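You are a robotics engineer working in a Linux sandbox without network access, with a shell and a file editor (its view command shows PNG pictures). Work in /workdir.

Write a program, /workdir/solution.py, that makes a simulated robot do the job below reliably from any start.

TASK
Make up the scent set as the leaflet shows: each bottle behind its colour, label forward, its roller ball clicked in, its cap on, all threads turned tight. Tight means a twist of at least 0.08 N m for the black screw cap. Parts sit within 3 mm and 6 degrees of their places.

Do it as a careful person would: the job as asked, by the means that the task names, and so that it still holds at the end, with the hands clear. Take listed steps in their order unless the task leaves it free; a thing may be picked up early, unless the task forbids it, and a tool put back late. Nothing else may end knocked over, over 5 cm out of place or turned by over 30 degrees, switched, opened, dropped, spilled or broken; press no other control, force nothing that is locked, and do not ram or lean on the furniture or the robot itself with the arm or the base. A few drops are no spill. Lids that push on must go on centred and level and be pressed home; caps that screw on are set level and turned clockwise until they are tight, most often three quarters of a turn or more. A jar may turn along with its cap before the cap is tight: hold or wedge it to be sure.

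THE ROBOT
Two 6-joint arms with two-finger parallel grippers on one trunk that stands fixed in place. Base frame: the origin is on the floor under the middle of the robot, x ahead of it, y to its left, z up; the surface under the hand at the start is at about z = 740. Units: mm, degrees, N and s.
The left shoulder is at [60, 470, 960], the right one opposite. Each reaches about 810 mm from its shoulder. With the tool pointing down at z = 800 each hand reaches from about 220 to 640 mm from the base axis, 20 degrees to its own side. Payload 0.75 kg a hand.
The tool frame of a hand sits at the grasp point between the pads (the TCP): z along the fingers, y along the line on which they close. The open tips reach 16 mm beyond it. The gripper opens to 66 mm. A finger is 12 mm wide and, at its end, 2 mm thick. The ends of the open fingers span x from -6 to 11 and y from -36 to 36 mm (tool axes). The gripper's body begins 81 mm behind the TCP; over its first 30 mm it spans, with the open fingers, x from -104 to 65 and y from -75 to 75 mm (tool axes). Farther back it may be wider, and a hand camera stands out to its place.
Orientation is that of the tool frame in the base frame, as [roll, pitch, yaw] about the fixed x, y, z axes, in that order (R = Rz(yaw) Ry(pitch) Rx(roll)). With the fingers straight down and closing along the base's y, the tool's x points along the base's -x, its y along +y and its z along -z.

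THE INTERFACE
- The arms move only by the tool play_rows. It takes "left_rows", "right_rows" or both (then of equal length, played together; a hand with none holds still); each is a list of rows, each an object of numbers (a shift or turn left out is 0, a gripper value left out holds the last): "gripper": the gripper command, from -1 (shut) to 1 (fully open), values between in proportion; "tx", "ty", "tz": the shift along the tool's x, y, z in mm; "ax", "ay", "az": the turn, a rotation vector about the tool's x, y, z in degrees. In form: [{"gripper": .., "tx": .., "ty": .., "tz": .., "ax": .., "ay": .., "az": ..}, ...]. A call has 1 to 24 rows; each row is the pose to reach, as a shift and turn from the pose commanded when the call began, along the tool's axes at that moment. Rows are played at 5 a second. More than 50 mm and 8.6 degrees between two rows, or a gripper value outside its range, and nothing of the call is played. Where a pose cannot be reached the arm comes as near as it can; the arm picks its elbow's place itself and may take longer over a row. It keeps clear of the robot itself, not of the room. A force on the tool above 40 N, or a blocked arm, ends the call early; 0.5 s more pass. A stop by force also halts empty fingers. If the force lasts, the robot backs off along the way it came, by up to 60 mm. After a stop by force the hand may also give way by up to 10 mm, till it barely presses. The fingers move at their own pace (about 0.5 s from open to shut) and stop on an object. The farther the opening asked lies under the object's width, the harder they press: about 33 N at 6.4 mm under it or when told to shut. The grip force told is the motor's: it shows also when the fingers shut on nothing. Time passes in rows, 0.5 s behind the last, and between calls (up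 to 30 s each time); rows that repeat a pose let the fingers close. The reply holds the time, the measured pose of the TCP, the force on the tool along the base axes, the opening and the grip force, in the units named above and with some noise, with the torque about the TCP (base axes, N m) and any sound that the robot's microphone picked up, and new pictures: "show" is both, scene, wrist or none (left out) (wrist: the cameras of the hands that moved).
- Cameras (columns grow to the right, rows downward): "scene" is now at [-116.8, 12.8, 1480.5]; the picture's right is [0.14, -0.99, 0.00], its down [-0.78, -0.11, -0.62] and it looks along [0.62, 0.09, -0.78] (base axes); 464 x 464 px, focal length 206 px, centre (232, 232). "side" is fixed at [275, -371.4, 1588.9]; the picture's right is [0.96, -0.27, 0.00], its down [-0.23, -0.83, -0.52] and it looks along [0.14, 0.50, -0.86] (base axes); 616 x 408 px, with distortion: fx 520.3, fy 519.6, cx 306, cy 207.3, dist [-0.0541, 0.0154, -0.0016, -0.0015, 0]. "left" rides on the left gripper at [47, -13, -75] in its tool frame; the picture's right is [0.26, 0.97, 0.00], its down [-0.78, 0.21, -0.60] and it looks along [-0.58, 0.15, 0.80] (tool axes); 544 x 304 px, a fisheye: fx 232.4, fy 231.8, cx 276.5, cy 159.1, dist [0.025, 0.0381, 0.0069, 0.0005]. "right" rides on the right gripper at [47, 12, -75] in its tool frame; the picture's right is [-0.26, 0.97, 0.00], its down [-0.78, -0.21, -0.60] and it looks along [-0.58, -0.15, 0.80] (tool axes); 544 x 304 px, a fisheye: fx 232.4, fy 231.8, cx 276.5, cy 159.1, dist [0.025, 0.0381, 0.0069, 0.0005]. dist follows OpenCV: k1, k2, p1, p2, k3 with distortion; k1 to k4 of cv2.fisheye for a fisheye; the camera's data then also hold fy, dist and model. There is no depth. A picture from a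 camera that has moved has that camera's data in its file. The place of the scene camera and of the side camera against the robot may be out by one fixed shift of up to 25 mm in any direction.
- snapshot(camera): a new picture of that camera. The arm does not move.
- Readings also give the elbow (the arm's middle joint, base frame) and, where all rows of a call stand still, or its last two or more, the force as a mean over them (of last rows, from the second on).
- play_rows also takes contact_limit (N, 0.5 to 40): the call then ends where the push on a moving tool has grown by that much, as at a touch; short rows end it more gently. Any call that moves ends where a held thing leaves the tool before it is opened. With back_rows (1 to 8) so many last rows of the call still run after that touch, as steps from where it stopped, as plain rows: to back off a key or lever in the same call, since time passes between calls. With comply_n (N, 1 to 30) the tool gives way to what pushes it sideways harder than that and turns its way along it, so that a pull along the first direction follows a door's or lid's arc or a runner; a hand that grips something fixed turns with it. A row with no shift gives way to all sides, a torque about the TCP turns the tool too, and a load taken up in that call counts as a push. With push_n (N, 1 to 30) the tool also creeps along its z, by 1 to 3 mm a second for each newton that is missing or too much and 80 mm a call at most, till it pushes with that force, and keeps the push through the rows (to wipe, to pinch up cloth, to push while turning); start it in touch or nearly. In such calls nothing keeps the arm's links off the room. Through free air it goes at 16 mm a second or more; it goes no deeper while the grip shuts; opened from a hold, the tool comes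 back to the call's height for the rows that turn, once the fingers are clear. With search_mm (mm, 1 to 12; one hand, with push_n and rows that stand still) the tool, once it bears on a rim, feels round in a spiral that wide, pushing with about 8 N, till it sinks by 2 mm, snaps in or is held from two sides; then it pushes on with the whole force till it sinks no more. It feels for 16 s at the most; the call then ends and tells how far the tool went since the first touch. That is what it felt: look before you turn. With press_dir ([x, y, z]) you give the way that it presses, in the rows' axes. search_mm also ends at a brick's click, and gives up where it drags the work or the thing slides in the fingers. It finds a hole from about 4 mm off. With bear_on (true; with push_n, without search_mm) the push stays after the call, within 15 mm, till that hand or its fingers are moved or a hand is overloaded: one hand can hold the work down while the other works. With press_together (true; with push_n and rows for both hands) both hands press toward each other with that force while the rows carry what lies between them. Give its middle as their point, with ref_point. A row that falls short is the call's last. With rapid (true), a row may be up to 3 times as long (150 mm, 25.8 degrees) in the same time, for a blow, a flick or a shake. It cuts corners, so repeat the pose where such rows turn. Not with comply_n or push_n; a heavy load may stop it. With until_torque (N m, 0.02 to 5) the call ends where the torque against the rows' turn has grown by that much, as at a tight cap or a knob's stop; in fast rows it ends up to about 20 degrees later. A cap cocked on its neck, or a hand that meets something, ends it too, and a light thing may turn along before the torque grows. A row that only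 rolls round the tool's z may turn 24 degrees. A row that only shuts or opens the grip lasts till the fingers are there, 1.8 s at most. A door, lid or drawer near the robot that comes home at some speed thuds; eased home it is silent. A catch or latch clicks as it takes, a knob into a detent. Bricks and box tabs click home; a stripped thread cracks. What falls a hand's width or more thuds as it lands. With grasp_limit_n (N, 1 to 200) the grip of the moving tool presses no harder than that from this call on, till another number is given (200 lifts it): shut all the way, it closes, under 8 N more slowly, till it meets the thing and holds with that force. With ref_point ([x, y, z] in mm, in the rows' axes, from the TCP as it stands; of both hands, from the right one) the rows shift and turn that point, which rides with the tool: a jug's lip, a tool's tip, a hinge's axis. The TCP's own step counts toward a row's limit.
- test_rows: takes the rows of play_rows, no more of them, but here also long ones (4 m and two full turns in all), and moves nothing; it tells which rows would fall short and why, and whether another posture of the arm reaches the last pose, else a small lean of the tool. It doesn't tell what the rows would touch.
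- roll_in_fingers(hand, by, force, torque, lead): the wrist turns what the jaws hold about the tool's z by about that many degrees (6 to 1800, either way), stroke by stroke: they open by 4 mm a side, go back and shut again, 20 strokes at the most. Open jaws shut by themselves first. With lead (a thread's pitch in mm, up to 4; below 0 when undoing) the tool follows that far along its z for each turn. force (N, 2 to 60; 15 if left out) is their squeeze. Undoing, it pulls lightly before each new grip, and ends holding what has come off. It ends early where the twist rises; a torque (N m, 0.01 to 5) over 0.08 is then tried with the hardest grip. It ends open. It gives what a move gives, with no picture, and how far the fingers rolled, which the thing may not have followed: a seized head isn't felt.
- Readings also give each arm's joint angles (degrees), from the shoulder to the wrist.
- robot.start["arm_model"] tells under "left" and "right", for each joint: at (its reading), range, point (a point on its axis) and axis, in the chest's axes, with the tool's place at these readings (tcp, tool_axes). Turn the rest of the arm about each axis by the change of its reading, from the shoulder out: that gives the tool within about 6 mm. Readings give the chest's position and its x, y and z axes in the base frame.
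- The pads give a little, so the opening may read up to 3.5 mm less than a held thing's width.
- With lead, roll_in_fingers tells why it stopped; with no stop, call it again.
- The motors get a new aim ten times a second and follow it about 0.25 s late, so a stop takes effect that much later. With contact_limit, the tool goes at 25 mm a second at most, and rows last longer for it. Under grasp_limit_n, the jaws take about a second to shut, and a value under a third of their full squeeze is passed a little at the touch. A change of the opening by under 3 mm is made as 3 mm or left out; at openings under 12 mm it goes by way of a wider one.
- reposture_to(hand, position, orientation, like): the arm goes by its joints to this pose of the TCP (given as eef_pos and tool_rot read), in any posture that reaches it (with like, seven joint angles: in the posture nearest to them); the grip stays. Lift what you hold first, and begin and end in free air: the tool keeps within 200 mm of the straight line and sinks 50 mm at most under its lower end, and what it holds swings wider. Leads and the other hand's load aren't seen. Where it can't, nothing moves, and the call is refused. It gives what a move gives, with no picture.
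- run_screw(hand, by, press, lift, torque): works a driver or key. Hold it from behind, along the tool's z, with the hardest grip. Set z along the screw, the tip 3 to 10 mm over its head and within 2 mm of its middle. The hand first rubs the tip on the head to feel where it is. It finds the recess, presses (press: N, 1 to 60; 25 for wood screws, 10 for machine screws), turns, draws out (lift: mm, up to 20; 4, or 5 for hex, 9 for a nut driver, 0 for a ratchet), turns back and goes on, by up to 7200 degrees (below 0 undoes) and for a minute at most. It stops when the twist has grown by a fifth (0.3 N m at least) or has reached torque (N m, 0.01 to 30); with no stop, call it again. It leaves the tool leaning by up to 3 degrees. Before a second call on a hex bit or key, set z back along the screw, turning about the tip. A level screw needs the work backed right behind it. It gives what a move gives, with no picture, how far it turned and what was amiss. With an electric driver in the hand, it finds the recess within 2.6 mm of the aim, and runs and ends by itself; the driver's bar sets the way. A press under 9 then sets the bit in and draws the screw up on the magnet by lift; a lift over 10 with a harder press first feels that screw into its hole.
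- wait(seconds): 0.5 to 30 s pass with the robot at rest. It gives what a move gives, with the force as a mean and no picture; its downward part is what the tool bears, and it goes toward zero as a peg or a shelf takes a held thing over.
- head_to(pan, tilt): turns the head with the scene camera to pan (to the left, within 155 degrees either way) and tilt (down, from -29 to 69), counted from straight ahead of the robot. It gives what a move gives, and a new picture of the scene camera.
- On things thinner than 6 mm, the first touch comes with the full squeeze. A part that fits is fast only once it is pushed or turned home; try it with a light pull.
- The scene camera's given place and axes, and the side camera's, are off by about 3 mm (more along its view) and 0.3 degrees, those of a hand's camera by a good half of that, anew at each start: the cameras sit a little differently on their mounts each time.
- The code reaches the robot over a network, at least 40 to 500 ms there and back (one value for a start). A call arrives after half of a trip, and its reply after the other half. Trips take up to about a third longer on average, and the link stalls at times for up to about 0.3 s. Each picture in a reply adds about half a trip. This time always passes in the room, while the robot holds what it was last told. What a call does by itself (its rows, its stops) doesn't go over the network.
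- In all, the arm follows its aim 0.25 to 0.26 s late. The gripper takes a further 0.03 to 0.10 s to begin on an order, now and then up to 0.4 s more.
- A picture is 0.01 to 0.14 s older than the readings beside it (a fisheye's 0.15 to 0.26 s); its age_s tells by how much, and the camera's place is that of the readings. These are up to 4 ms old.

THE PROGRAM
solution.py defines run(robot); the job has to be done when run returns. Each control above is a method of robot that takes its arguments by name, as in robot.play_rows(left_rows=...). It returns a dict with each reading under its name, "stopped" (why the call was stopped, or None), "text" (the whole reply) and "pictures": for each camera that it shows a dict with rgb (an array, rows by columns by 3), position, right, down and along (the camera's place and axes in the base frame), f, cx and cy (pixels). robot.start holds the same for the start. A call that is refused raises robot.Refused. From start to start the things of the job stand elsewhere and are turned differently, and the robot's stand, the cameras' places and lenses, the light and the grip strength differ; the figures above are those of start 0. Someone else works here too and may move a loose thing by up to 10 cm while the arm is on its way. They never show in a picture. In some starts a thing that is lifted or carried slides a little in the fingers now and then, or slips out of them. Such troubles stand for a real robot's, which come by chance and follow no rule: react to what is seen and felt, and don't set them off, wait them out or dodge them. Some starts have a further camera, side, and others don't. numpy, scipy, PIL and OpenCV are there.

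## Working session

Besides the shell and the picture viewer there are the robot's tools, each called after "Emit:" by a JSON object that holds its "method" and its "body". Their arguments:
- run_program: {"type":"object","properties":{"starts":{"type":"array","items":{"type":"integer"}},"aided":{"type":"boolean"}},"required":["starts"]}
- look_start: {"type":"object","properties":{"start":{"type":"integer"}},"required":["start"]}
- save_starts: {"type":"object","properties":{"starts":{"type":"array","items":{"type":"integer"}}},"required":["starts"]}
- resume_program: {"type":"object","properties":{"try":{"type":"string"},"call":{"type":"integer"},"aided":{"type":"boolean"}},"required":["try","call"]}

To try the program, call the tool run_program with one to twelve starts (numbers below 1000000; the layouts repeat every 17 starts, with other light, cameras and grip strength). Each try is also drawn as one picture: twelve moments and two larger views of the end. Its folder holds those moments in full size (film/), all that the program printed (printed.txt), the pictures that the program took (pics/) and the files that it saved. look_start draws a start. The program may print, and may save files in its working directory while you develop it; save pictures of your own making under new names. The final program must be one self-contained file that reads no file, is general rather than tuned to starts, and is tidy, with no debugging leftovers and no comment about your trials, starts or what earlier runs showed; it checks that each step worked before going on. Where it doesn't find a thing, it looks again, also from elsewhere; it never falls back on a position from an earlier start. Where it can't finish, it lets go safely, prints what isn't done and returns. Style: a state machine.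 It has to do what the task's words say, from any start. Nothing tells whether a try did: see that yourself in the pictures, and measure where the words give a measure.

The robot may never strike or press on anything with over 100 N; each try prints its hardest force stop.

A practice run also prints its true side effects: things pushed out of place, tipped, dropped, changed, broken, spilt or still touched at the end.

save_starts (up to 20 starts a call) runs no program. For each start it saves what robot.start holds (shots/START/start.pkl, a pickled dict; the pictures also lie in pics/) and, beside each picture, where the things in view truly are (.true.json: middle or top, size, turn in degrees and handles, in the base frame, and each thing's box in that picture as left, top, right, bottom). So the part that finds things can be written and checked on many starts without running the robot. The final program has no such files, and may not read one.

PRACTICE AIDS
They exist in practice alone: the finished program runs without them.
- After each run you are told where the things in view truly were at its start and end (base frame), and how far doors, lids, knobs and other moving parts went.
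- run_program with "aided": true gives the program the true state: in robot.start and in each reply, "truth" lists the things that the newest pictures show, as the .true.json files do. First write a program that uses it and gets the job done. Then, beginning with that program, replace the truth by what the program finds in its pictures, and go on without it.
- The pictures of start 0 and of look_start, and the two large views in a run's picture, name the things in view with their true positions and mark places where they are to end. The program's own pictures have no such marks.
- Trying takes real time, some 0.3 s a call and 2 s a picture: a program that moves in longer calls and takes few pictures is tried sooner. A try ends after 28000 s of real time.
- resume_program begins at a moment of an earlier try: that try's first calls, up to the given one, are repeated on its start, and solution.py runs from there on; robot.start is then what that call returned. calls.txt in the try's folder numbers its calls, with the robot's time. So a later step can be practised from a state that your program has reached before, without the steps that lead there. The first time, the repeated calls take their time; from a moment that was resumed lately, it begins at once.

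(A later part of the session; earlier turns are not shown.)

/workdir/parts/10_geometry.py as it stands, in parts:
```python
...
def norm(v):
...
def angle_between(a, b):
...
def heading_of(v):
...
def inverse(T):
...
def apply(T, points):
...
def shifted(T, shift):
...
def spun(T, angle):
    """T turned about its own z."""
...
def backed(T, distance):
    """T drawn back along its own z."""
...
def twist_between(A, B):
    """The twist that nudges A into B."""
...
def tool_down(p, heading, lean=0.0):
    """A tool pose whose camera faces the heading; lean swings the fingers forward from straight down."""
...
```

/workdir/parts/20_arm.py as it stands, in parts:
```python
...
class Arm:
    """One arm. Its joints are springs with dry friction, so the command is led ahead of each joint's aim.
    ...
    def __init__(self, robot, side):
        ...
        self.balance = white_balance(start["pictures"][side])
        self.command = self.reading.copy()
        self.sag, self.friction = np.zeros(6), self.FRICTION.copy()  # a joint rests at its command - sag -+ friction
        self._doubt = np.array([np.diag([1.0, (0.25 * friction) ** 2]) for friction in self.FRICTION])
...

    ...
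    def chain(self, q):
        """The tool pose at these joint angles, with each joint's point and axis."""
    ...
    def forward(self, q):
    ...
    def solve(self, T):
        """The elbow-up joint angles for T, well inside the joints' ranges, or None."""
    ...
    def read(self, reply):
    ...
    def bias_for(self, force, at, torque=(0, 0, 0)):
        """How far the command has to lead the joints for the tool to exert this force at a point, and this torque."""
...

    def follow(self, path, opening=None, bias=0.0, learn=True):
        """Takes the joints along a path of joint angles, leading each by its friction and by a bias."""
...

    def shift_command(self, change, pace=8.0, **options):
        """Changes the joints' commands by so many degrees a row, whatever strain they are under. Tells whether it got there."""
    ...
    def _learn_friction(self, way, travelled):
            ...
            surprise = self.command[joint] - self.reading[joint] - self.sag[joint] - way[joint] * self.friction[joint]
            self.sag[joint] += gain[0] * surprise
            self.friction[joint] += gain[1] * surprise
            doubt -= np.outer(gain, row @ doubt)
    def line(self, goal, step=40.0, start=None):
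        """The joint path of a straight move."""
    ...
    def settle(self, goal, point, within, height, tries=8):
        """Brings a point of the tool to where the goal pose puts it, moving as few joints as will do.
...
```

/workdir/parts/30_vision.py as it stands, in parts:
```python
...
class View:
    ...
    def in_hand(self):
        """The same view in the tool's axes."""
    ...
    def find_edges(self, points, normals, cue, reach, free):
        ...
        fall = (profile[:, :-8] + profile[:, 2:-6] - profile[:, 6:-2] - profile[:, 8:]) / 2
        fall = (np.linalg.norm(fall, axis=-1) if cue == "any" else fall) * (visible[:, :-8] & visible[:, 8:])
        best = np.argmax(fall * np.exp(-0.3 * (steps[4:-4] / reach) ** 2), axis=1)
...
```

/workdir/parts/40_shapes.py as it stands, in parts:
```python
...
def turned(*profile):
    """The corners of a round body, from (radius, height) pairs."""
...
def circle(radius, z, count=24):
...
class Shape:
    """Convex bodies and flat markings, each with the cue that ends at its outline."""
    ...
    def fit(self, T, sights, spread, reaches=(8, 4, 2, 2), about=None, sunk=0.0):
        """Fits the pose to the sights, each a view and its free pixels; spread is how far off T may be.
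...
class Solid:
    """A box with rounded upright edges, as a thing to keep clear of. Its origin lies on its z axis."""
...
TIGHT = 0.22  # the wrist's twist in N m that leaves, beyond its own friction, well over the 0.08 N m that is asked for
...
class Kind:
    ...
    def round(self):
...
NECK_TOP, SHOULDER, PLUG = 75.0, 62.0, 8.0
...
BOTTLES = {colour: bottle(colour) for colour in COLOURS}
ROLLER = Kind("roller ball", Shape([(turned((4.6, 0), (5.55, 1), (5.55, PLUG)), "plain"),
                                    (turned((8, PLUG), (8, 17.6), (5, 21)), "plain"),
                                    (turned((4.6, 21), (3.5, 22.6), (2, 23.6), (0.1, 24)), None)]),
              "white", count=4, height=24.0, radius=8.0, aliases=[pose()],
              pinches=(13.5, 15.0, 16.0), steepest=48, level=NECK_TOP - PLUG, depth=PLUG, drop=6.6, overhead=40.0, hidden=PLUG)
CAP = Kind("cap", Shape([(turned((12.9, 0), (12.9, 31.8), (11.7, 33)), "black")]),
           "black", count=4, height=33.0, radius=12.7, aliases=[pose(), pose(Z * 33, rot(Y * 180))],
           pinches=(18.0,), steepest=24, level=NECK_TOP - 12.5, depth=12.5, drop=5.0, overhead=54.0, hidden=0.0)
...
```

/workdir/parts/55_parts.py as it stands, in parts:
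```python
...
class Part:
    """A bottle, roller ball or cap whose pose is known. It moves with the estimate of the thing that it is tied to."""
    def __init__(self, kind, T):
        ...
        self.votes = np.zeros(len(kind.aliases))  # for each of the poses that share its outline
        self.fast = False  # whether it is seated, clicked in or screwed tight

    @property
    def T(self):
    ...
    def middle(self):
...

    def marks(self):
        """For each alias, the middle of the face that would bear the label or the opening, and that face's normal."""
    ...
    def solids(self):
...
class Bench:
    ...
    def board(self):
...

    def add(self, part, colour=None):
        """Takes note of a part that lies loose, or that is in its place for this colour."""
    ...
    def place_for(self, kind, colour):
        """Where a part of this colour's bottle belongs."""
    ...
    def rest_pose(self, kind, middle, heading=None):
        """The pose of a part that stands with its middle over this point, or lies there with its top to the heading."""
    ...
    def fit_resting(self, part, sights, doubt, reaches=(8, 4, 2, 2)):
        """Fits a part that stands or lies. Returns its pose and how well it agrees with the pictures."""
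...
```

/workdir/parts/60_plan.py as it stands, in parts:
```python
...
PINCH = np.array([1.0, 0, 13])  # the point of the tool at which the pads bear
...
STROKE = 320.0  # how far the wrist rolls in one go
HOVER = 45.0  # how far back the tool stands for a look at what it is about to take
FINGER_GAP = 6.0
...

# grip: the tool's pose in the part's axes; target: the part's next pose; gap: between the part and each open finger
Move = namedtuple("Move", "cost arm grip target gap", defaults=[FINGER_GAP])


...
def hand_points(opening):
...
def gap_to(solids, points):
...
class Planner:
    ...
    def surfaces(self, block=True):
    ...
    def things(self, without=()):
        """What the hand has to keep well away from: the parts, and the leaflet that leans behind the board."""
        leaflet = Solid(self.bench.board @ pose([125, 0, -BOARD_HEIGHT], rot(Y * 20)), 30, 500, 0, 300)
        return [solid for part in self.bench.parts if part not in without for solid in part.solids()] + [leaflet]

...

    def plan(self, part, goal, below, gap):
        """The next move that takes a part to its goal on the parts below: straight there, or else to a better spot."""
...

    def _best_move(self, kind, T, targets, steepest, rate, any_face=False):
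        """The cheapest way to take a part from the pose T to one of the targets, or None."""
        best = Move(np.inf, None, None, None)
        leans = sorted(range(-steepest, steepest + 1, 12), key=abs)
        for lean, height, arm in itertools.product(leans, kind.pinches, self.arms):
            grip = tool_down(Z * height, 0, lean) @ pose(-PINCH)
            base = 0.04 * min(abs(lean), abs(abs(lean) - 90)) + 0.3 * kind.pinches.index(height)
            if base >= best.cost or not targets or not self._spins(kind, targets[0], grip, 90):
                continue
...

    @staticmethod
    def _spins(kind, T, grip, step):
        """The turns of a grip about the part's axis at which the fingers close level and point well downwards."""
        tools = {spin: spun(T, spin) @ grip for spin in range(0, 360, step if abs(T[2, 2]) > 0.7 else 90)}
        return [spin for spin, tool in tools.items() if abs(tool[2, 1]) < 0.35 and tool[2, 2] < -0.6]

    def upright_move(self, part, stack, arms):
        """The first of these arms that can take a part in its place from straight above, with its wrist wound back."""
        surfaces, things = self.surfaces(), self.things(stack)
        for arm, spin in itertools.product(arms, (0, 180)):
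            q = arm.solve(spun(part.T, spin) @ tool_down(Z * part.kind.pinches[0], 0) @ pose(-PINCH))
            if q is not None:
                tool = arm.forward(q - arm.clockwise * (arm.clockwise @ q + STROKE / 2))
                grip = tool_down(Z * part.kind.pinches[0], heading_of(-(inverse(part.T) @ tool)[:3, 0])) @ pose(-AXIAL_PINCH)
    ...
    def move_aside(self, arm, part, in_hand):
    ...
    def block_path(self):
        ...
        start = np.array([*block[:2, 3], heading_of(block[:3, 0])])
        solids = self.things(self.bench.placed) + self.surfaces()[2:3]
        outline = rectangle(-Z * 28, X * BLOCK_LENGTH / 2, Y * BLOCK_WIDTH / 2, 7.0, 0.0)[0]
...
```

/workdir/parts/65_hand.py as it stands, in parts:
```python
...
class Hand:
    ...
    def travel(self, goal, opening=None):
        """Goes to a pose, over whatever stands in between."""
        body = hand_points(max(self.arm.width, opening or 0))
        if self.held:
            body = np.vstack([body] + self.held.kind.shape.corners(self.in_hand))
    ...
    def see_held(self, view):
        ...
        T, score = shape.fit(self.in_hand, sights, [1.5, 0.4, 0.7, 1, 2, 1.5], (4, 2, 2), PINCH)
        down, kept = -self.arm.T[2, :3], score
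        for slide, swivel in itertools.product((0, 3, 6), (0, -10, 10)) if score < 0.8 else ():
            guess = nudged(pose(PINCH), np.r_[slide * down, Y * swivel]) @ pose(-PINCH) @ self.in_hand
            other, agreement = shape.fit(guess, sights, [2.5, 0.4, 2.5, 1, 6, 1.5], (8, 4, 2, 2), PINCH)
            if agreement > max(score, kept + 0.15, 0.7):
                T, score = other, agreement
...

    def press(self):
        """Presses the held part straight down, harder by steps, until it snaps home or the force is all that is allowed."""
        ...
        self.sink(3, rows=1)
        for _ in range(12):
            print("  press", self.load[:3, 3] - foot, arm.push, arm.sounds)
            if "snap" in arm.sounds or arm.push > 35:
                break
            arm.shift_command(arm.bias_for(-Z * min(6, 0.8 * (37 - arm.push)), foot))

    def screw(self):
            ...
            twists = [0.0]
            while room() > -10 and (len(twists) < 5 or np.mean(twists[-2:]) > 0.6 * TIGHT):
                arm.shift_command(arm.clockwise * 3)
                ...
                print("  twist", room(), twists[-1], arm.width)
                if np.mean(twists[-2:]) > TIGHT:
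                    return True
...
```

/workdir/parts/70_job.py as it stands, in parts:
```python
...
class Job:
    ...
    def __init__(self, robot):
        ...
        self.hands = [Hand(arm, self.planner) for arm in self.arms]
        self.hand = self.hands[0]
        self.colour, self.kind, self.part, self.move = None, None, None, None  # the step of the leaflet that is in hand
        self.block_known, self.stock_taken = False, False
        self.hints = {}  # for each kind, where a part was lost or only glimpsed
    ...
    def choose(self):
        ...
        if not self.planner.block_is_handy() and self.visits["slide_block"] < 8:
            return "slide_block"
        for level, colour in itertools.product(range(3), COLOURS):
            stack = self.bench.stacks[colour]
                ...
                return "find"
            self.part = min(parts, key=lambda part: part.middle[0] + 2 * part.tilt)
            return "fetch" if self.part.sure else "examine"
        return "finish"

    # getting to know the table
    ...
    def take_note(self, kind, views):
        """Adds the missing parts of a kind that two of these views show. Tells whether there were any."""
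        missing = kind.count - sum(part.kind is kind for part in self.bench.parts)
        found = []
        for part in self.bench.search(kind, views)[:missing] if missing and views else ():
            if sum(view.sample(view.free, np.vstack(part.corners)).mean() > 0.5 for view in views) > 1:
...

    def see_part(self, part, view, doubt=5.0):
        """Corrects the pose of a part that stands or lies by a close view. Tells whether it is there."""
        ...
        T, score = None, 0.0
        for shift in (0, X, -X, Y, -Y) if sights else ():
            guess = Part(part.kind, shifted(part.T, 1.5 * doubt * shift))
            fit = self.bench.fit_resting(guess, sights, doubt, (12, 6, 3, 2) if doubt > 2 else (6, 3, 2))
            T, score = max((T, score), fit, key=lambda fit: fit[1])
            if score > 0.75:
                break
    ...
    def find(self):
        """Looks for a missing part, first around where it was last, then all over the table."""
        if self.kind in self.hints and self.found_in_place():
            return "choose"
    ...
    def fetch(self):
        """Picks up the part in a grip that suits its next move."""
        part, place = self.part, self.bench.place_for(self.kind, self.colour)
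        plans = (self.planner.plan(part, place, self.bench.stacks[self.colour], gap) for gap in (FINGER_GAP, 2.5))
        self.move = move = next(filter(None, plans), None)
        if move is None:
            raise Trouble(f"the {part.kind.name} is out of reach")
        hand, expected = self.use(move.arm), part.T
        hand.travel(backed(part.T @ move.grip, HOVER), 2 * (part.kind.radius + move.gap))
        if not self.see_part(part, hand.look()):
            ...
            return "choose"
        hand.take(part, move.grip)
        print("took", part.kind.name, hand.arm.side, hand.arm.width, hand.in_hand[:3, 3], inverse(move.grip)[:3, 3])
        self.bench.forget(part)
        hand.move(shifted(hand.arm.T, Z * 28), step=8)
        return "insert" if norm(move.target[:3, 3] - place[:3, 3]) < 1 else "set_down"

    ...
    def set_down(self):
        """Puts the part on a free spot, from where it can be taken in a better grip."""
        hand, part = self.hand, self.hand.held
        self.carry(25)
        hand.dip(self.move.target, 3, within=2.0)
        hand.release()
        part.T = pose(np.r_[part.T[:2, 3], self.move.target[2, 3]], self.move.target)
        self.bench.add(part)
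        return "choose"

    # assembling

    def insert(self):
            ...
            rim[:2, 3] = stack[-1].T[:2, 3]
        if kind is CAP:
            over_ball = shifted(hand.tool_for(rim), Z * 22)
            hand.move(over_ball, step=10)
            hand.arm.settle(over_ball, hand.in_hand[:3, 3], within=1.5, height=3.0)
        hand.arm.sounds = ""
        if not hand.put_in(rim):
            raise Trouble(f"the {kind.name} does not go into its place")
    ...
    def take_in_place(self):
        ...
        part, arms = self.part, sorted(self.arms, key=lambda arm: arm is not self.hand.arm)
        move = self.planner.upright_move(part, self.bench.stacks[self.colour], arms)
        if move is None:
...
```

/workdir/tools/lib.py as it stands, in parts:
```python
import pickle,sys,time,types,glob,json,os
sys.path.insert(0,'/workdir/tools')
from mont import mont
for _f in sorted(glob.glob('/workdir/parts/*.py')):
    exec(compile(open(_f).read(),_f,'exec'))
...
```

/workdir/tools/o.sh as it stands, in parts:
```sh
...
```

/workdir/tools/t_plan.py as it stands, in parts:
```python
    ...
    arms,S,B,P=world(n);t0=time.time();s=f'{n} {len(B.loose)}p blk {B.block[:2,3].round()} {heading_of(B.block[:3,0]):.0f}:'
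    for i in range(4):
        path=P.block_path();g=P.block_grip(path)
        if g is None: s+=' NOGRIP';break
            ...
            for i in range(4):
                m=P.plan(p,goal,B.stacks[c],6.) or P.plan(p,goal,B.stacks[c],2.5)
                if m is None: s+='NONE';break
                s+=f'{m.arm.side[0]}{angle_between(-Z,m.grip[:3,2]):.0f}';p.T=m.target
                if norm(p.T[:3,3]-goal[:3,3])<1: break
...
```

```bash
cd /workdir && cat runs/027_start1/out.txt | head -8 | cut -c1-150; cat > tools/t_body.py <<'EOF'
import sys; sys.path.insert(0,'/workdir/tools')
from lib import *
from scipy.optimize import differential_evolution
D=pickle.load(open('/workdir/runs/027_start1/body.pkl','rb'));r=fake(1);arms={s:Arm(r,s) for s in('left','right')}
print(Counter(re.sub(r'[-\d.]+','#',t)[:110] for _,_,t in D).most_common(4))
bad=np.array(['body' in t for _,_,t in D]);F=[]
for (s,q,t) in D:
    T,P,A=arms[s].chain(q);F.append(np.r_[P[2],P[4],T[:3,3],apply(T,[0,0,-95]),apply(T,[-100,0,-95]),apply(T,[60,0,-95]),apply(T,[0,75,-95]),apply(T,[0,-75,-95])].reshape(-1,3)*[1,arms[s].sign,1])
F=np.array(F);Q=np.array([q for _,q,_ in D]);ims=[];print(bad.sum())
for k in (1,2,3):
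    im=np.full((500,400,3),255,np.uint8);im[::100]=200;im[:,::100]=200
    for f,b in zip(F,bad): cv2.circle(im,(int(f[k,0]),int(400-f[k,1])),2,(0,0,255) if b else (0,160,0),-1)
    ims.append(im)
im=np.full((500,400,3),255,np.uint8);im[::50]=200;im[:,::40]=200
for q,f,b in zip(Q,F,bad): cv2.circle(im,(int(q[0]*4),int(600-norm(f[1,:2]-[60,470]))),2,(0,0,255) if b else (0,160,0),-1)
sheet(ims+[im],4);pickle.dump((F,Q,bad),open('/workdir/v/body.pkl','wb'))
EOF
python3 tools/t_body.py | cut -c1-700
```

```text
[502] resync 0.9 [-0.03  0.14  0.1   0.01 -0.09 -0.03]
[503] [-0.13 -0.14 -0.99 -0.14 -0.16  0.45]
[504] [ 0.21 -1.42 -0.08  0.03  0.25 -0.33]
[505] resync 0.9 [ 0.02  0.19 -0.01  0.02  0.1  -0.09]
[506] [-0.03 -0.28 -0.88 -0.06 -0.16  0.08]
[507] [ 0.09 -1.41 -0.14  0.08  0.19 -0.36]
[('every row is in reach', 350), ("right hand would fall short: row # (row #: the arm would meet the robot's body; short by # mm and # degrees; n", 23), ("left hand would fall short: row # (row #: the arm would meet the robot's body; short by # mm and # degrees; no", 15), ('left hand would fall short: row #, #, #, #, # (row #: joint # at its end (# is at the shoulder); short by # mm', 13)]
40
```

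View /workdir/v/a.png

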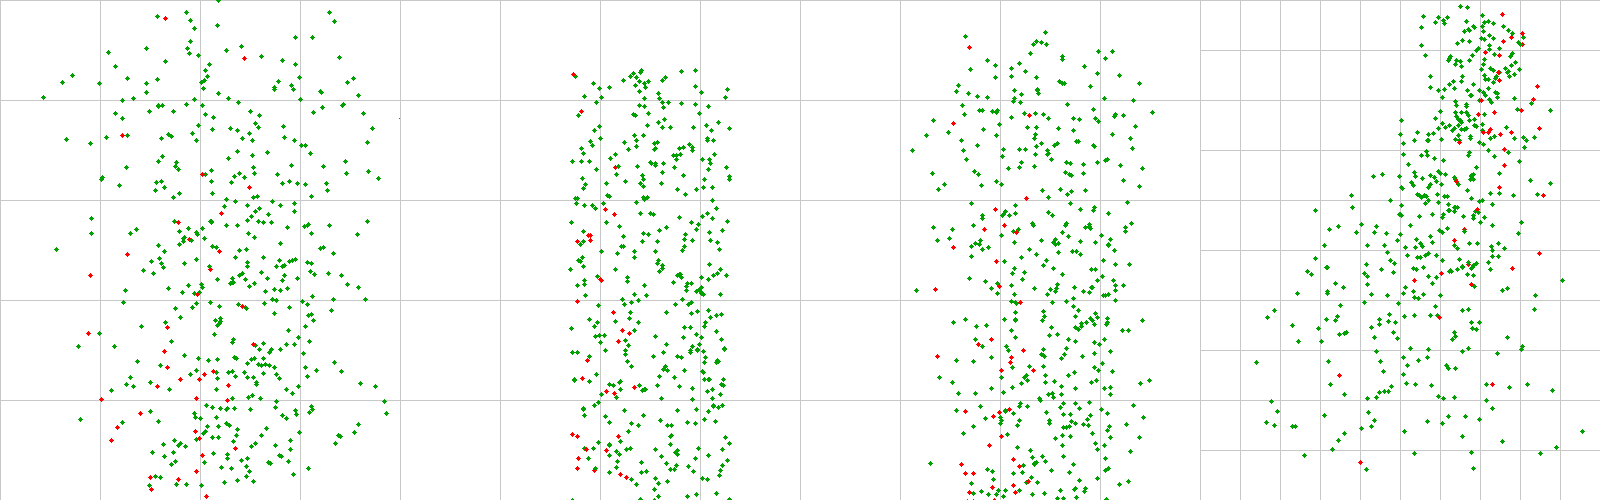

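```bash
cd /workdir && cat > tools/t_body2.py <<'EOF'
import sys; sys.path.insert(0,'/workdir/tools')
from lib import *
D=[d for d in pickle.load(open('/workdir/runs/027_start1/body.pkl','rb')) if 'every row' in d[2] or 'body' in d[2] and 'joint' not in d[2]];r=fake(1);arms={s:Arm(r,s) for s in('left','right')}
D.append(('left',np.array([74.5,44.9,78.5,-16.6,50.5,75]),'body'))
bad=np.array(['body' in t for _,_,t in D]);Ts=[arms[s].forward(q) for s,q,_ in D];print(len(D),bad.sum())
res=[]
for p in itertools.product(range(-140,141,20),range(-100,101,25),range(-240,1,30)):
    x=np.array([min(apply(T,p)[0],apply(T,np.array(p)*[1,-1,1])[0]) for T in Ts]);o=np.argsort(x)
    err=np.cumsum(~bad[o])+bad.sum()-np.cumsum(bad[o]);res.append((err.min(),p,x[o][err.argmin()].round()))
print(sorted(res)[:6])
ims=[]
P=np.array([(lambda A:A[np.argmin(A[:,0])])(apply(T,hand_points(66)))*[1,arms[d[0]].sign,1] for T,d in zip(Ts,D)])
for j,f in((1,lambda v:400-v),(2,lambda v:1200-v)):
    im=np.full((550,400,3),255,np.uint8);im[::100]=200;im[:,::100]=200
    for p,b in zip(P,bad): cv2.circle(im,(int(p[0]+100),int(f(p[j]))),2,(0,0,255) if b else (0,160,0),-1)
    ims.append(im)
im=np.full((550,400,3),255,np.uint8);im[::100]=200;im[:,::100]=200
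for T,b in zip(Ts,bad): cv2.circle(im,(int(T[0,3]),int(1200-T[2,3])),2,(0,0,255) if b else (0,160,0),-1)
sheet(ims+[im],3)
EOF
python3 tools/t_body2.py | cut -c1-700
```

```text
391 41
[(np.int64(38), (-140, -25, 0), np.float64(40.0)), (np.int64(38), (-140, 0, -30), np.float64(50.0)), (np.int64(38), (-140, 0, 0), np.float64(47.0)), (np.int64(38), (-140, 25, 0), np.float64(40.0)), (np.int64(38), (-120, -25, 0), np.float64(60.0)), (np.int64(38), (-120, 0, -30), np.float64(70.0))]
```

View /workdir/v/a.png

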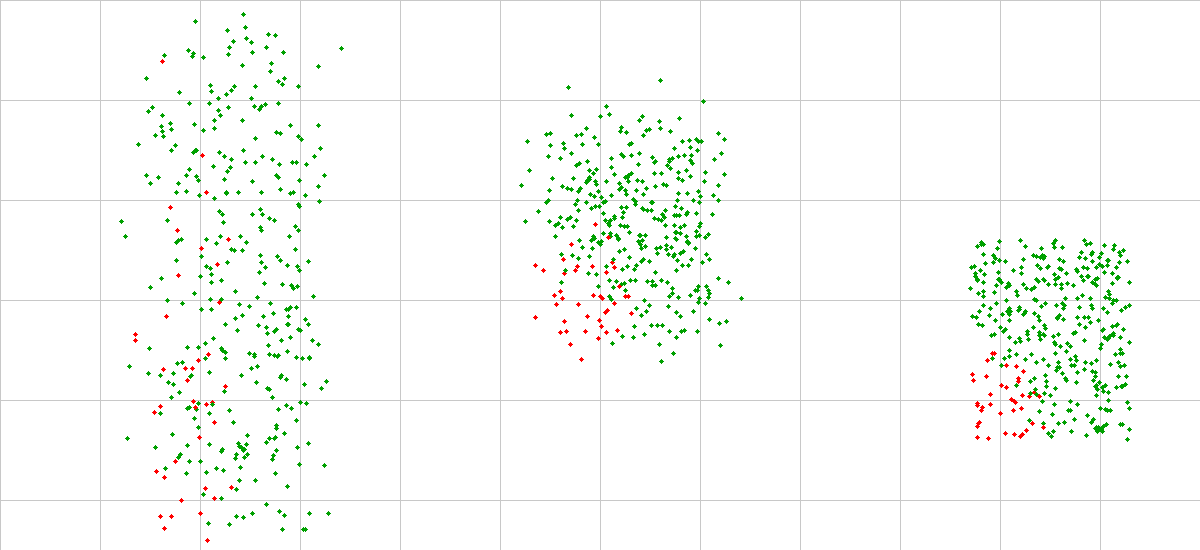

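```bash
cd /workdir && cat > tools/t_body3.py <<'EOF'
import sys; sys.path.insert(0,'/workdir/tools')
from lib import *
D=[d for d in pickle.load(open('/workdir/runs/027_start1/body.pkl','rb')) if 'every row' in d[2] or 'body' in d[2] and 'joint' not in d[2]];r=fake(1);arms={s:Arm(r,s) for s in('left','right')}
D.append(('left',np.array([74.5,44.9,78.5,-16.6,50.5,75]),'body'))
bad=np.array(['body' in t for _,_,t in D]);Ts=[arms[s].forward(q) for s,q,_ in D]
for name,pts in(('hand66',hand_points(66)),('hand20',hand_points(20)),('axis',np.array([[0,0,z] for z in range(-160,17,16)]))):
    H=np.array([apply(T,pts) for T in Ts]);res=[]
    for x0 in range(40,220,10):
        for z0 in range(740,960,10):
            d=np.stack([H[...,0]-x0,H[...,2]-z0],-1);x=(np.linalg.norm(np.maximum(d,0),axis=-1)+np.minimum(d.max(-1),0)).min(1);o=np.argsort(x)
            err=np.cumsum(~bad[o])+bad.sum()-np.cumsum(bad[o]);res.append((int((x[~bad]<x[bad].max()).sum()),int(err.min()),x0,z0,round(x[o][err.argmin()]),round(x[bad].max()),round(x[-1])))
    print(name,sorted(res)[:4])
EOF
python3 tools/t_body3.py | cut -c1-400; tools/o.sh 026_start184 255 268 | head -14 | cut -c1-140
```

```text
hand66 [(7, 7, 160, 810, 17, 17, 9), (7, 7, 170, 820, 4, 4, -2), (7, 7, 180, 830, -7, -7, -12), (7, 7, 190, 840, -17, -17, -22)]
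hand20 [(20, 17, 190, 820, 3, 8, -2), (21, 17, 180, 800, 12, 28, 18), (21, 17, 190, 830, -2, 1, -12), (21, 17, 200, 840, -12, -9, -22)]
axis [(11, 10, 180, 790, 52, 57, 57), (11, 10, 200, 800, 35, 37, 36), (11, 10, 200, 810, 30, 33, 33), (11, 10, 210, 810, 22, 25, 24)]
[255] found roller ball [389.68 -85.96 759.68] 90 [0.]
[255] == choose orange t=382
[255] == fetch orange t=382
[255] Trouble in fetch: the roller ball is out of reach
[255] == recover orange t=382
[256] == choose orange t=401
[256] == fetch orange t=401
[256] Trouble in fetch: the roller ball is out of reach
[256] == recover orange t=401
[257] == choose orange t=417
[257] == fetch orange t=417
[257] Trouble in fetch: the roller ball is out of reach
[257] == recover orange t=417
[258] == choose orange t=432
```

```bash
cd /workdir && python3 - <<'EOF'
import sys; sys.path.insert(0,'/workdir/tools')
from lib import *
S=pickle.load(open('/workdir/runs/026_start184/states.pkl','rb'))
job=thaw([s for s in S if s[0]==255 and s[1]=='fetch'][0][2]);B=job.bench;P=job.planner;p=job.part
print(apply(inverse(B.board),p.middle),heading_of(p.T[:3,2]),B.board[2,3],[t for t in truth(14) if 'roller' in t['name']][:2],[t for t in truth(14) if 'board' in t['name']])
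sf=P.surfaces();th=P.things([p])
for h in (11,13.5):
  for lean in (48,72,96,120):
    grip=tool_down(Z*h,0,lean)@pose(-PINCH);s=''
    for sg in (1,-1):
      grip=tool_down(Z*h,0,sg*lean)@pose(-PINCH)
      for spin in P._spins(ROLLER,p.T,grip,15):
        tool=spun(p.T,spin)@grip;pts=apply(tool,hand_points(21))
        s+=f' | {[round(gap_to([x],pts),1) for x in sf[1:]]} {gap_to(th,pts):.0f} {[a.solve(tool) is not None for a in job.arms]}'
    print(h,lean,s)
EOF
FULL=1 Q=1 python3 tools/pics.py 026_start184 251 253 255
```

```text
[ -79.32 -151.24    7.67] -130.6664417351088 751.8611908967157 [{'name': 'roller ball', 'centre': [394.0, -83.0, 761.0], 'size': [16.0, 16.0, 24.0], 'yaw': 141.0, 'tilt': 90, 'foot_top_z': [751.0, 771.0], 'box': [130, 48, 148, 66]}, {'name': 'roller ball', 'centre': [450.0, -113.0, 768.0], 'size': [16.0, 16.0, 24.0], 'yaw': -90.0, 'tilt': 0, 'foot_top_z': [756.0, 780.0], 'box': [116, 85, 129, 97]}] [{'name': 'blue work board', 'centre': [473.0, 66.0, 752.0], 'size': [600.0, 190.0, 24.0], 'yaw': -90.0, 'tilt': 0, 'foot_top_z': [740.0, 764.0], 'box': [49, 21, 414, 172]}]
11 48  | [3.8, -1.2, -5.8] -11 [False, False] | [0.4, -3.4, 1.8] -10 [False, False]
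11 72  | [4.0, -0.3, 37.3] -0 [False, False] | [2.5, -1.5, 40.0] -1 [False, True]
11 96  | [3.9, 2.2, 40.0] 32 [False, False] | [4.4, -0.8, 40.0] 32 [False, True]
11 120  | [1.3, 3.3, 40.0] 40 [False, False] | [3.8, 0.4, 40.0] 40 [False, False]
13.5 48  | [3.8, -3.0, -3.9] -10 [False, False] | [0.4, -5.2, 3.3] -11 [False, False]
13.5 72  | [4.0, -0.3, 37.2] -0 [False, False] | [2.5, -2.7, 40.0] -1 [False, True]
13.5 96  | [3.9, 0.7, 40.0] 32 [False, False] | [4.4, -1.5, 40.0] 32 [False, True]
13.5 120  | [1.3, 1.3, 40.0] 40 [False, False] | [3.8, -1.5, 40.0] 40 [False, False]
```

View /workdir/v/a.png

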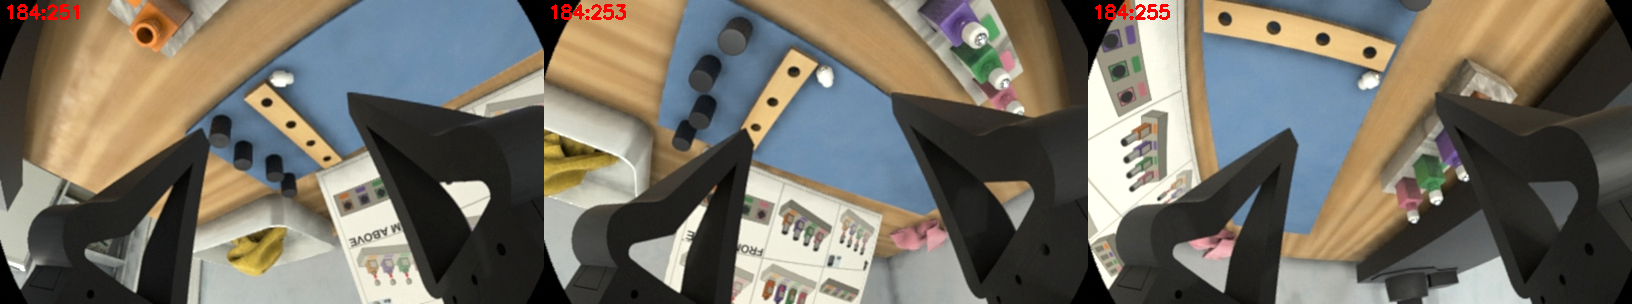

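```bash
cd /workdir && cp -r parts parts_026 && cat tools/sub.py && python3 - <<'EOF'
import sys; sys.path.insert(0,'/workdir/tools')
def sub(f,a,b):
    p='/workdir/parts/'+f;s=open(p).read();assert s.count(a)==1,(f,a,s.count(a));open(p,'w').write(s.replace(a,b))
A='20_arm.py'
sub(A,'''        self.command = self.reading.copy()
        self.sag, self.friction =''','''        self.command, self.in_step = self.reading.copy(), True  # in step: the robot's own command is known to be this one
        self.sag, self.friction =''')
sub(A,'''                self.command = self.reading.copy()
                if "until_torque"''','''                self._start_afresh(in_step=bool(reply["stopped"]))
                if "until_torque"''')
sub(A,'''    def follow(self, path,''','''    def _start_afresh(self, in_step):
        self.command, self.in_step, self.sag = self.reading.copy(), in_step, np.clip(self.sag, -0.6, 0.6) * self.in_step

    def get_in_step(self):
        """Commands the present pose outright, since rows are only steps from the last command. For free air."""
        T, like = self.forward(self.reading), np.insert(self.reading, 2, 0).tolist()
        angles = Rotation.from_matrix(T[:3, :3]).as_euler("xyz", degrees=True).tolist()
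        reply = self.robot.reposture_to(hand=self.side, position=T[:3, 3].tolist(), orientation=angles, like=like)
        self._start_afresh(in_step=True)
        self.read(reply)

    def follow(self, path,''')
sub(A,'''            self.sag[joint] += gain[0] * surprise
''','''            self.in_step &= bool(abs(surprise + self.sag[joint]) < 2.0 + (way[joint] == 0) * self.FRICTION[joint])
            self.sag[joint] += gain[0] * surprise
''')
H='65_hand.py'
sub(H,'''        body = hand_points(max(self.arm.width, opening or 0))
''','''        if not self.arm.in_step:
            self.back_away()
            self.arm.get_in_step()
        body = hand_points(max(self.arm.width, opening or 0))
''')
sub(H,'''        down, kept = -self.arm.T[2, :3], score
        for slide, swivel in itertools.product((0, 3, 6), (0, -10, 10)) if score < 0.8 else ():
''','''        down, kept = -self.arm.T[2, :3], score
        changes = [(3, 0), (6, 0)] * (self.held.kind is not ROLLER) + [(0, -10), (0, 10)] * bool(self.misses)
        for slide, swivel in changes if score < 0.75 else ():
''')
sub(H,'''[2.5, 0.4, 2.5, 1, 6, 1.5], (8, 4, 2, 2), PINCH)
            if agreement > max(score, kept + 0.15, 0.7):''','''[1.0, 0.4, 0.7 + slide / 3, 1, 2 + abs(swivel) / 2, 1.5], (8, 4, 2, 2), PINCH)
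            if agreement > max(score, kept + 0.2, 0.75):''')
sub(H,'''        for _ in range(12):
            print("  press", self.load[:3, 3] - foot, arm.push, arm.sounds)
            if "snap" in arm.sounds or arm.push > 35:
                break
            arm.shift_command(arm.bias_for(-Z * min(6, 0.8 * (37 - arm.push)), foot))
''','''        for more in (6, 6, 5, 4, 3, 3, 2):
            print("  press", self.load[:3, 3] - foot, arm.push, arm.sounds)
            if "snap" in arm.sounds or arm.push > 33 or norm(self.load[:3, 3] - foot) > 6:
                break
            arm.shift_command(arm.bias_for(-Z * more, foot))
''')
sub(H,'''(len(twists) < 5 or np.mean(twists[-2:]) > 0.6 * TIGHT):''','''(len(twists) < 5 or max(twists[-3:]) > 0.65 * TIGHT):''')
sub(H,'''                if np.mean(twists[-2:]) > TIGHT:''','''                if np.mean(sorted(twists)[-2:]) > TIGHT:''')
sub('30_vision.py','''        fall = (np.linalg.norm(fall, axis=-1) if cue == "any" else fall) *''','''        fall = (np.linalg.norm(2 * fall - fall.mean(-1, keepdims=True), axis=-1) if cue == "any" else fall) *''')
EOF
cat > tools/t_roller.py <<'EOF'
import sys; sys.path.insert(0,'/workdir/tools')
from lib import *
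V=[];seen=Counter()
for o,job,view in held_views('roller'):
    seen[o['run'],o['take']]+=1
    if seen[o['run'],o['take']]<=2 and not(o['run'][-3:]=='177' and o['call']>530):
        v=view.in_hand();v._cues={};del v.hue,v.saturation,v.value;V.append((job.hand.in_hand,v))
def run(r0,z0,r1,z1,rc=8,zc=17.6,zb=8):
    sh=Shape([(turned((r0,z0),(r1,z1),(r1,zb)),'any'),(turned((rc,zb),(rc,zc),(5,21)),'any'),ROLLER.shape.bodies[2]]);R={}
    for T0,v in V:
        T,s=sh.fit(T0,[(v,v.free)],[1.5,0.4,0.7,1,2,1.5],(4,2,2),PINCH);t=twist_between(T0,T)
        R.setdefault(int(np.clip(round(np.degrees(np.arctan2(T0[0,2],-T0[2,2]))/12),-2,1))*12,[]).append((s,t[0],t[4]))
    print((r0,z0,r1,z1,rc,zc,zb),' '.join(f'L{L}: s{np.mean(x,0)[0]:.2f} x{np.mean(x,0)[1]:.2f}±{np.std(x,0)[1]:.2f} r{np.mean(x,0)[2]:.1f} |' for L,x in sorted(R.items())))
run(4.6,0,5.55,1);run(4.2,0,5.55,1.6);run(4,0,5.4,2);run(4.6,0,5.2,1);run(4.2,0,5.55,1.6,7.8);run(4.2,0,5.55,1.6,8,17);run(4.2,0,5.55,1.6,8,18.2);run(4.2,0,5.55,1.6,8,17.6,8.6)
EOF
python3 tools/t_roller.py
```

```text
def sub(p,*pairs):
    s=open(p).read()
    for a,b in pairs:
        assert a in s,(p,a)
        s=s.replace(a,b)
    open(p,'w').write(s)
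def between(p,a,b,new):
    s=open(p).read();i=s.index(a);j=s.index(b,i+1) if b else len(s)
    open(p,'w').write(s[:i]+new+s[j:])
(4.6, 0, 5.55, 1, 8, 17.6, 8) L-24: s0.86 x-0.01±0.43 r-0.4 | L-12: s0.79 x-0.38±0.59 r-0.7 | L0: s0.76 x0.11±0.64 r-0.2 | L12: s0.90 x-0.44±1.04 r0.3 |
(4.2, 0, 5.55, 1.6, 8, 17.6, 8) L-24: s0.87 x0.31±0.45 r-0.0 | L-12: s0.81 x-0.14±0.54 r-0.3 | L0: s0.74 x0.14±0.55 r0.1 | L12: s0.91 x-0.49±1.09 r0.2 |
(4, 0, 5.4, 2, 8, 17.6, 8) L-24: s0.86 x0.56±0.43 r0.3 | L-12: s0.80 x0.17±0.54 r0.1 | L0: s0.77 x0.20±0.55 r0.1 | L12: s0.90 x-0.54±1.14 r0.1 |
(4.6, 0, 5.2, 1, 8, 17.6, 8) L-24: s0.83 x0.09±0.46 r-0.5 | L-12: s0.80 x-0.11±0.56 r-0.4 | L0: s0.74 x0.15±0.53 r0.1 | L12: s0.91 x-0.47±1.06 r0.2 |
(4.2, 0, 5.55, 1.6, 7.8, 17.6, 8) L-24: s0.86 x0.33±0.45 r-0.1 | L-12: s0.81 x-0.11±0.54 r-0.2 | L0: s0.74 x0.29±0.62 r0.3 | L12: s0.85 x-0.26±1.15 r0.7 |
(4.2, 0, 5.55, 1.6, 8, 17, 8) L-24: s0.87 x0.32±0.46 r0.0 | L-12: s0.80 x-0.13±0.55 r-0.1 | L0: s0.71 x0.07±0.65 r0.1 | L12: s0.89 x-0.45±1.09 r0.4 |
(4.2, 0, 5.55, 1.6, 8, 18.2, 8) L-24: s0.87 x0.31±0.46 r-0.1 | L-12: s0.75 x-0.10±0.58 r-0.6 | L0: s0.77 x0.17±0.64 r-0.1 | L12: s0.89 x-0.57±1.10 r-0.0 |
(4.2, 0, 5.55, 1.6, 8, 17.6, 8.6) L-24: s0.86 x0.33±0.43 r-0.1 | L-12: s0.78 x-0.11±0.53 r-0.4 | L0: s0.76 x0.24±0.65 r-0.1 | L12: s0.91 x-0.43±1.13 r0.3 |
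```

```bash
cd /workdir && python3 - <<'EOF'
import sys; sys.path.insert(0,'/workdir/tools')
from sub import sub,between
P='/workdir/parts/'
sub(P+'40_shapes.py',('turned((4.6, 0), (5.55, 1), (5.55, PLUG))','turned((4.2, 0), (5.55, 1.6), (5.55, PLUG))'))
sub(P+'55_parts.py',('''        self.fast = False  # whether it is seated, clicked in or screwed tight
''','''        self.fast = False  # whether it is seated, clicked in or screwed tight
        self.snags = 0  # how often a step with it has gone wrong
'''),('''    def marks(self):''','''    def skewed(self, angle):
        """Its pose when turned about the vertical through the place where it is pinched."""
        pivot = pose(apply(self.T, Z * self.kind.pinches[0]))
        return spun(pivot, angle) @ inverse(pivot) @ self.T

    def marks(self):'''))
sub(P+'60_plan.py',('''# grip: the tool's pose in the part's axes; target: the part's next pose; gap: between the part and each open finger
Move = namedtuple("Move", "cost arm grip target gap", defaults=[FINGER_GAP])
''','''BEAM = Solid(pose(), 392, 1400, 0, 826)  # the part of its own body that the robot keeps the hands away from

# grip: the tool's pose in the part's axes; target: the part's next pose; gap: between the part and each open finger;
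# skew: how far the closing fingers turn a lying part
Move = namedtuple("Move", "cost arm grip target gap skew", defaults=[FINGER_GAP, 0.0])
'''),('''the parts, and the leaflet that leans behind the board."""''','''the parts, the leaflet that leans behind the board, and the robot."""'''),
('part.solids()] + [leaflet]','part.solids()] + [leaflet, BEAM]'),
('''        solids = self.things(self.bench.placed) + self.surfaces()[2:3]''','''        solids = self.things(self.bench.placed)[:-1] + self.surfaces()[2:3]'''),
('''        leans = sorted(range(-steepest, steepest + 1, 12), key=abs)
        for lean, height, arm in itertools.product(leans, kind.pinches, self.arms):
            grip = tool_down(Z * height, 0, lean) @ pose(-PINCH)
            base = 0.04 * min(abs(lean), abs(abs(lean) - 90)) + 0.3 * kind.pinches.index(height)
''','''        for (base, grip), arm in itertools.product(self._grips(kind, steepest), self.arms):
'''),('''    @staticmethod
    def _spins(''','''    @staticmethod
    def _grips(kind, steepest):
        """The grips on a part with their costs, the cheapest first. A roller ball is aimed best when seen along its axis."""
        grips = []
        for lean, (rank, height) in itertools.product(range(-steepest, steepest + 1, 12), enumerate(kind.pinches)):
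            awry = 2 * abs(lean + 12) if kind is ROLLER and steepest < 90 else min(abs(lean), abs(abs(lean) - 90))
            grips.append((0.04 * awry + 0.3 * rank, tool_down(Z * height, 0, lean) @ pose(-PINCH)))
        return sorted(grips, key=lambda item: item[0])

    @staticmethod
    def _spins('''))
between(P+'60_plan.py','    def plan(self, part','    def _best_move','''    def plan(self, part, goal=None, below=()):
        """The next move that takes a part to its goal on the parts below: straight there, or else to a better spot.

        With no goal, the part is only to be stood up. Returns None if no hand can take it.
        """
        lying = part.tilt > 45 and part.kind.round
        for gap, skew in itertools.product((FINGER_GAP, 3.0), (0, 15, -15, 28, -28) if lying else (0,)):
            move = self._next_move(part, part.skewed(skew), goal, list(below), gap)
            if move:
                return move._replace(gap=gap, skew=skew)
        return None

    def _next_move(self, part, start, goal, below, gap):
        kind, rated = part.kind, {}
        surfaces, things = self.surfaces(), self.things([part] + below)

        def rate(arm, tool):
            key = (arm.side, tool.round(2).tobytes())
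            if key not in rated:
                rated[key] = self.rate(arm, tool, 2 * (kind.radius + gap), surfaces, things)
            return rated[key]

        def to_goal(T):
            return self._best_move(kind, T, [] if goal is None else [goal], kind.steepest, rate)

        move = to_goal(start)
        if move or not self._best_move(kind, start, [start], 144, rate):
            return move
        for spot in self._free_spots(part):
            standing = [spun(self.bench.rest_pose(kind, spot), yaw) for yaw in range(0, 360, 360 if kind.round else 30)]
            standing = [T for T in standing if goal is None or to_goal(T)]
            move = self._best_move(kind, start, standing, 144, rate)
            if move is None:
                lying = [self.bench.rest_pose(kind, spot, heading) for heading in range(0, 360, 45)]
                lying = [T for T in lying if self._best_move(kind, T, standing[:3], 144, rate)]
                move = self._best_move(kind, start, lying, 144, rate, any_face=True)
            if move:
                break
        return move

''')
J=P+'70_job.py'
sub(J,('''            return "slide_block"
        for level''','''            return self.clear_the_way() or "slide_block"
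        for level'''),
('''key=lambda part: part.middle[0] + 2 * part.tilt)
            return "fetch" if self.part.sure else "examine"
        return "finish"
''','''key=lambda part: part.middle[0] + 2 * part.tilt + 300 * part.snags)
            return "fetch" if self.part.sure else "examine"
        return "finish"

    def clear_the_way(self):
        """The state that finds or stands up a round part, which could roll away when the sliding block rocks the board."""
        self.colour = None
        for self.kind in (ROLLER, CAP):
            if self.bench.missing(self.kind) and not self.tried("find"):
                return "find"
            for self.part in self.bench.loose:
                if self.part.kind is self.kind and self.part.tilt > 45 and not self.part.snags and self.tried("fetch") < 12:
                    return "fetch" if self.part.sure else "examine"
        return None
'''),
('''        missing = kind.count - sum(part.kind is kind for part in self.bench.parts)
        found = []
''','''        missing, found = self.bench.missing(kind), []
'''),
('''        for shift in (0, X, -X, Y, -Y) if sights else ():
            guess = Part(part.kind, shifted(part.T, 1.5 * doubt * shift))
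            fit = self.bench.fit_resting(guess, sights, doubt, (12, 6, 3, 2) if doubt > 2 else (6, 3, 2))
            T, score = max((T, score), fit, key=lambda fit: fit[1])
            if score > 0.75:''','''        either_way = [part.T, part.skewed(180)] if part.kind is ROLLER and part.tilt > 45 else [part.T]
        for shift in (0, X, -X, Y, -Y) if sights else ():
            guesses = [Part(part.kind, shifted(guess, 7.5 * shift)) for guess in either_way]
            fits = [self.bench.fit_resting(guess, sights, 5.0, (12, 6, 3, 2)) for guess in guesses]
            T, score = max((T, score), *fits, key=lambda fit: fit[1])
            if score > 0.75:'''),
('def see_part(self, part, view, doubt=5.0):','def see_part(self, part, view):'),
('''        if self.kind in self.hints and self.found_in_place():''','''        if self.colour and self.kind in self.hints and self.found_in_place():'''),
('''        part, place = self.part, self.bench.place_for(self.kind, self.colour)
        plans = (self.planner.plan(part, place, self.bench.stacks[self.colour], gap) for gap in (FINGER_GAP, 2.5))
        self.move = move = next(filter(None, plans), None)
''','''        part, place = self.part, self.bench.place_for(self.kind, self.colour) if self.colour else None
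        self.move = move = self.planner.plan(part, place, self.bench.stacks.get(self.colour, ()))
'''),
('backed(part.T @ move.grip, HOVER), 2 * (part.kind.radius + move.gap))','backed(part.skewed(move.skew) @ move.grip, HOVER), 2 * (part.kind.radius + move.gap))'),
('''        hand.take(part, move.grip)
        print("took"''','''        part.T = part.skewed(move.skew)
        hand.take(part, move.grip)
        print("took"'''),
('''        return "insert" if norm(move''','''        return "insert" if self.colour and norm(move'''),
('''        hand = self.hand
        hand.travel(shifted(self.move.target @ self.move.grip, Z * height))
''','''        hand, tool = self.hand, self.move.target @ self.move.grip
        hides_target = hand.held.kind.round and 0 < tool[2, 0] < 0.5
        hand.travel(backed(tool, height) if hides_target else shifted(tool, Z * height))
'''),
('''        if kind is CAP:
            over_ball = shifted(hand.tool_for(rim), Z * 22)
            hand.move(over_ball, step=10)
            hand.arm.settle(over_ball, hand.in_hand[:3, 3], within=1.5, height=3.0)
        hand.arm.sounds = ""
        if not hand.put_in(rim):''','''        hand.arm.sounds = ""
        if not (hand.put_over(rim) if kind is CAP else hand.put_in(rim)):'''),
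('''        move = self.planner.upright_move(part, self.bench.stacks[self.colour], arms)''','''        roll = -STROKE / 2 if part.kind is CAP else 90 * (self.tried("click_roller") % 2) - 45
        move = self.planner.upright_move(part, self.bench.stacks[self.colour], arms, roll)'''),
('''        hand, part = self.hand, self.hand.held
        if part and part not in self.bench.placed and hand.holds():
            hand.move(shifted(hand.arm.T, Z * 30), step=10)
            if self.block_known and 0 < self.tried("insert") % 3:
                return "insert"
            self.move = self.planner.move_aside(hand.arm, part, hand.in_hand)
            return "set_down" if self.move else "insert"
''','''        hand, part = self.hand, self.hand.held
        if self.part:
            self.part.snags += 1
        if part and part not in self.bench.placed and hand.holds():
            hand.move(shifted(hand.arm.T, Z * 30), step=10)
            if self.block_known and 0 < self.tried("insert") % 3:
                return self.delivery()
            self.move = self.planner.move_aside(hand.arm, part, hand.in_hand) or self.move
            return self.delivery()
'''),
('''        return "insert" if self.colour and norm(move.target[:3, 3] - place[:3, 3]) < 1 else "set_down"
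''','''        return self.delivery()

    def delivery(self):
        """The state that brings the held part to the target of its move."""
        final = self.colour and norm((self.move.target - self.bench.place_for(self.kind, self.colour))[:3, 3]) < 20
        return "insert" if final else "set_down"
'''))
sub(P+'55_parts.py',('''    def add(self, part''','''    def missing(self, kind):
        return kind.count - sum(part.kind is kind for part in self.parts)

    def add(self, part'''))
sub(P+'60_plan.py',('def upright_move(self, part, stack, arms):','def upright_move(self, part, stack, arms, roll):'),('with its wrist wound back.','with its wrist at this roll.'),
('(arm.clockwise @ q + STROKE / 2))','(arm.clockwise @ q - roll))'))
sub(P+'65_hand.py',('''    def press(self):''','''    def put_over(self, rim):
        """Lowers the held cap over the roller ball, which guides it onto the neck once it is let go. Tells whether it got there."""
        over_ball = shifted(self.tool_for(rim), Z * 20)
        self.move(over_ball, step=10)
        self.see_held(self.look())
        self.arm.settle(shifted(self.tool_for(rim), Z * 20), self.in_hand[:3, 3], within=1.2, height=3.0)
        self.go(self.arm.line(shifted(self.tool_for(rim), Z * 3), 4), learn=False)
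        print("  lowered", self.load[:3, 3] - rim[:3, 3], self.arm.push, round(self.lean))
        return self.height_over(rim) < 7.5

    def press(self):'''))
EOF
sed -i 's/m=P.plan(p,goal,B.stacks\[c\],6.) or P.plan(p,goal,B.stacks\[c\],2.5)/m=P.plan(p,goal,B.stacks[c])/' tools/t_plan.py; python3 - <<'EOF'
p='/workdir/tools/t_plan.py';s=open(p).read()
s=s.replace("    for i in range(4):\n        path=","""    for p in B.loose:
        for i in range(3):
            if p.tilt<45: break
            m=P.plan(p)
            if m is None: s+=' NONE';break
            p.T=m.target;s+=f' up{m.arm.side[0]}{m.skew:.0f}/{m.gap:.0f}{p.middle[:2].round().astype(int)}'
    for i in range(4):
        path=""",1).replace("{angle_between(-Z,m.grip[:3,2]):.0f}';p.T","{np.degrees(np.arctan2(m.grip[2,0],-m.grip[2,2])):.0f}';p.T")
open(p,'w').write(s)
EOF
(python3 tools/t_plan.py 0 1 2 3 4 5 6 7 8 > v/p1.txt 2>&1 &) ; python3 tools/t_plan.py 9 10 11 12 13 14 15 16 > v/p2.txt 2>&1; sleep 20; cat v/p1.txt v/p2.txt | sed 's/ blk \[[^]]*\]//; s/\.//g; s/  */ /g' | cut -c1-230 | head -30
```

```text
0 12p 13: l [-0 6] l0 23/23 2s | l-24 l-12 l0 l0 | r12 r12 r12 r12 | r0 r0 r0 r-24 | 4s
1 12p 153: l [ 0 12] l0 23/23 1s | l-24 l0 l0 l0 | r12 r12 r12 r12 | r0 r0 r0 r-24 | 3s
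2 12p -15: l [-0 6] l0 27/27 1s | l0 l-12 l-12 l-24 | r12 r12 r12 r24 | r-12 r0 r-12 r-24 | 4s
3 12p -143: l [ 0 12] l0 24/24 2s | l0 l0 l-12 l-24 | r12 r12 r24 r24 | r-12 r0 r-12 r-24 | 5s
4 12p 166: upr0/6[ 290 -230] upr0/6[ 250 -230] upr0/6[ 290 -300] upr0/6[ 250 -300] l [ 0 12] l0 23/23 2s | l-24 l0 l0 l0 | r12 r12 r12 r24 | r0 r12 r-12 r-24 | 4s
5 12p -112: l [ 0 12] l0 17/17 1s | l0 l-12 l-12 l-24 | r12 r12 r12 r24 | r-12 r0 r-12 r-24 | 5s
6 12p 72: upr0/6[ 290 -230] upr0/6[ 250 -230] upr0/6[ 290 -300] l [-0 6] l0 22/22 2s | l-24 l0 l0 l0 | r12 r12 r24 r24 | r0 r0 r-12 r-24 | 4s
7 12p -60: l [ 0 12] l0 21/21 2s | l0 l0 l-12 l-24 | r12 r24 r24 r36 | r-12 r-12 r-24 r-24 | 5s
8 12p -163: l [ 0 12] l0 25/25 2s | l0 l0 l-12 l-12 | r12 r12 r12 r24 | r-12 r0 r-12 r-24 | 5s
9 12p -5: upr0/6[ 290 -230] l [-0 7] l15 22/22 2s | l-24 l0 l0 l0 | r12 r12 r12 r24 | r0 r0 r-12 r-24 | 4s
10 12p -163: upr0/6[ 290 -230] upr0/6[ 250 -230] l [ 0 11] l15 23/23 2s | l0 l0 l-12 l-24 | r12 r12 r12 r12 | r-12 r0 r0 r12 | 4s
11 12p 15: r [-25 -21] l0 21/21 1s | l-24 l0 l0 l0 | r12 r12 r12 r12 | r0 r0 r0 r-24 | 3s
12 12p 26: l [-0 6] l0 22/22 2s | l-24 l0 l0 l0 | r12 r12 r12 r24 | r0 r0 r-12 r-24 | 4s
13 12p 1: upr0/6[ 290 -230] r [-25 -21] l0 23/23 2s | l-24 l0 l0 l0 | r12 r12 r12 r12 | r0 r0 r0 r-24 | 4s
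14 12p -130: upr15/6[ 290 -230] upr0/6[ 250 -230] l [ 0 12] l0 17/17 2s | l0 l0 l-12 l-12 | r12 r12 r12 r12 | r-12 r0 r0 r12 | 4s
15 12p -59: upr0/6[ 290 -230] upr0/6[ 250 -230] l [ 0 12] l0 18/18 1s | l0 l0 l-12 l-24 | r12 r12 r12 r24 | r-12 r0 r0 r-12 | 6s
16 12p -121: l [ 0 12] l0 22/22 2s | l0 l0 l-12 l-24 | r12 r12 r24 r24 | r-12 r-12 r-12 r-24 | 6s
```

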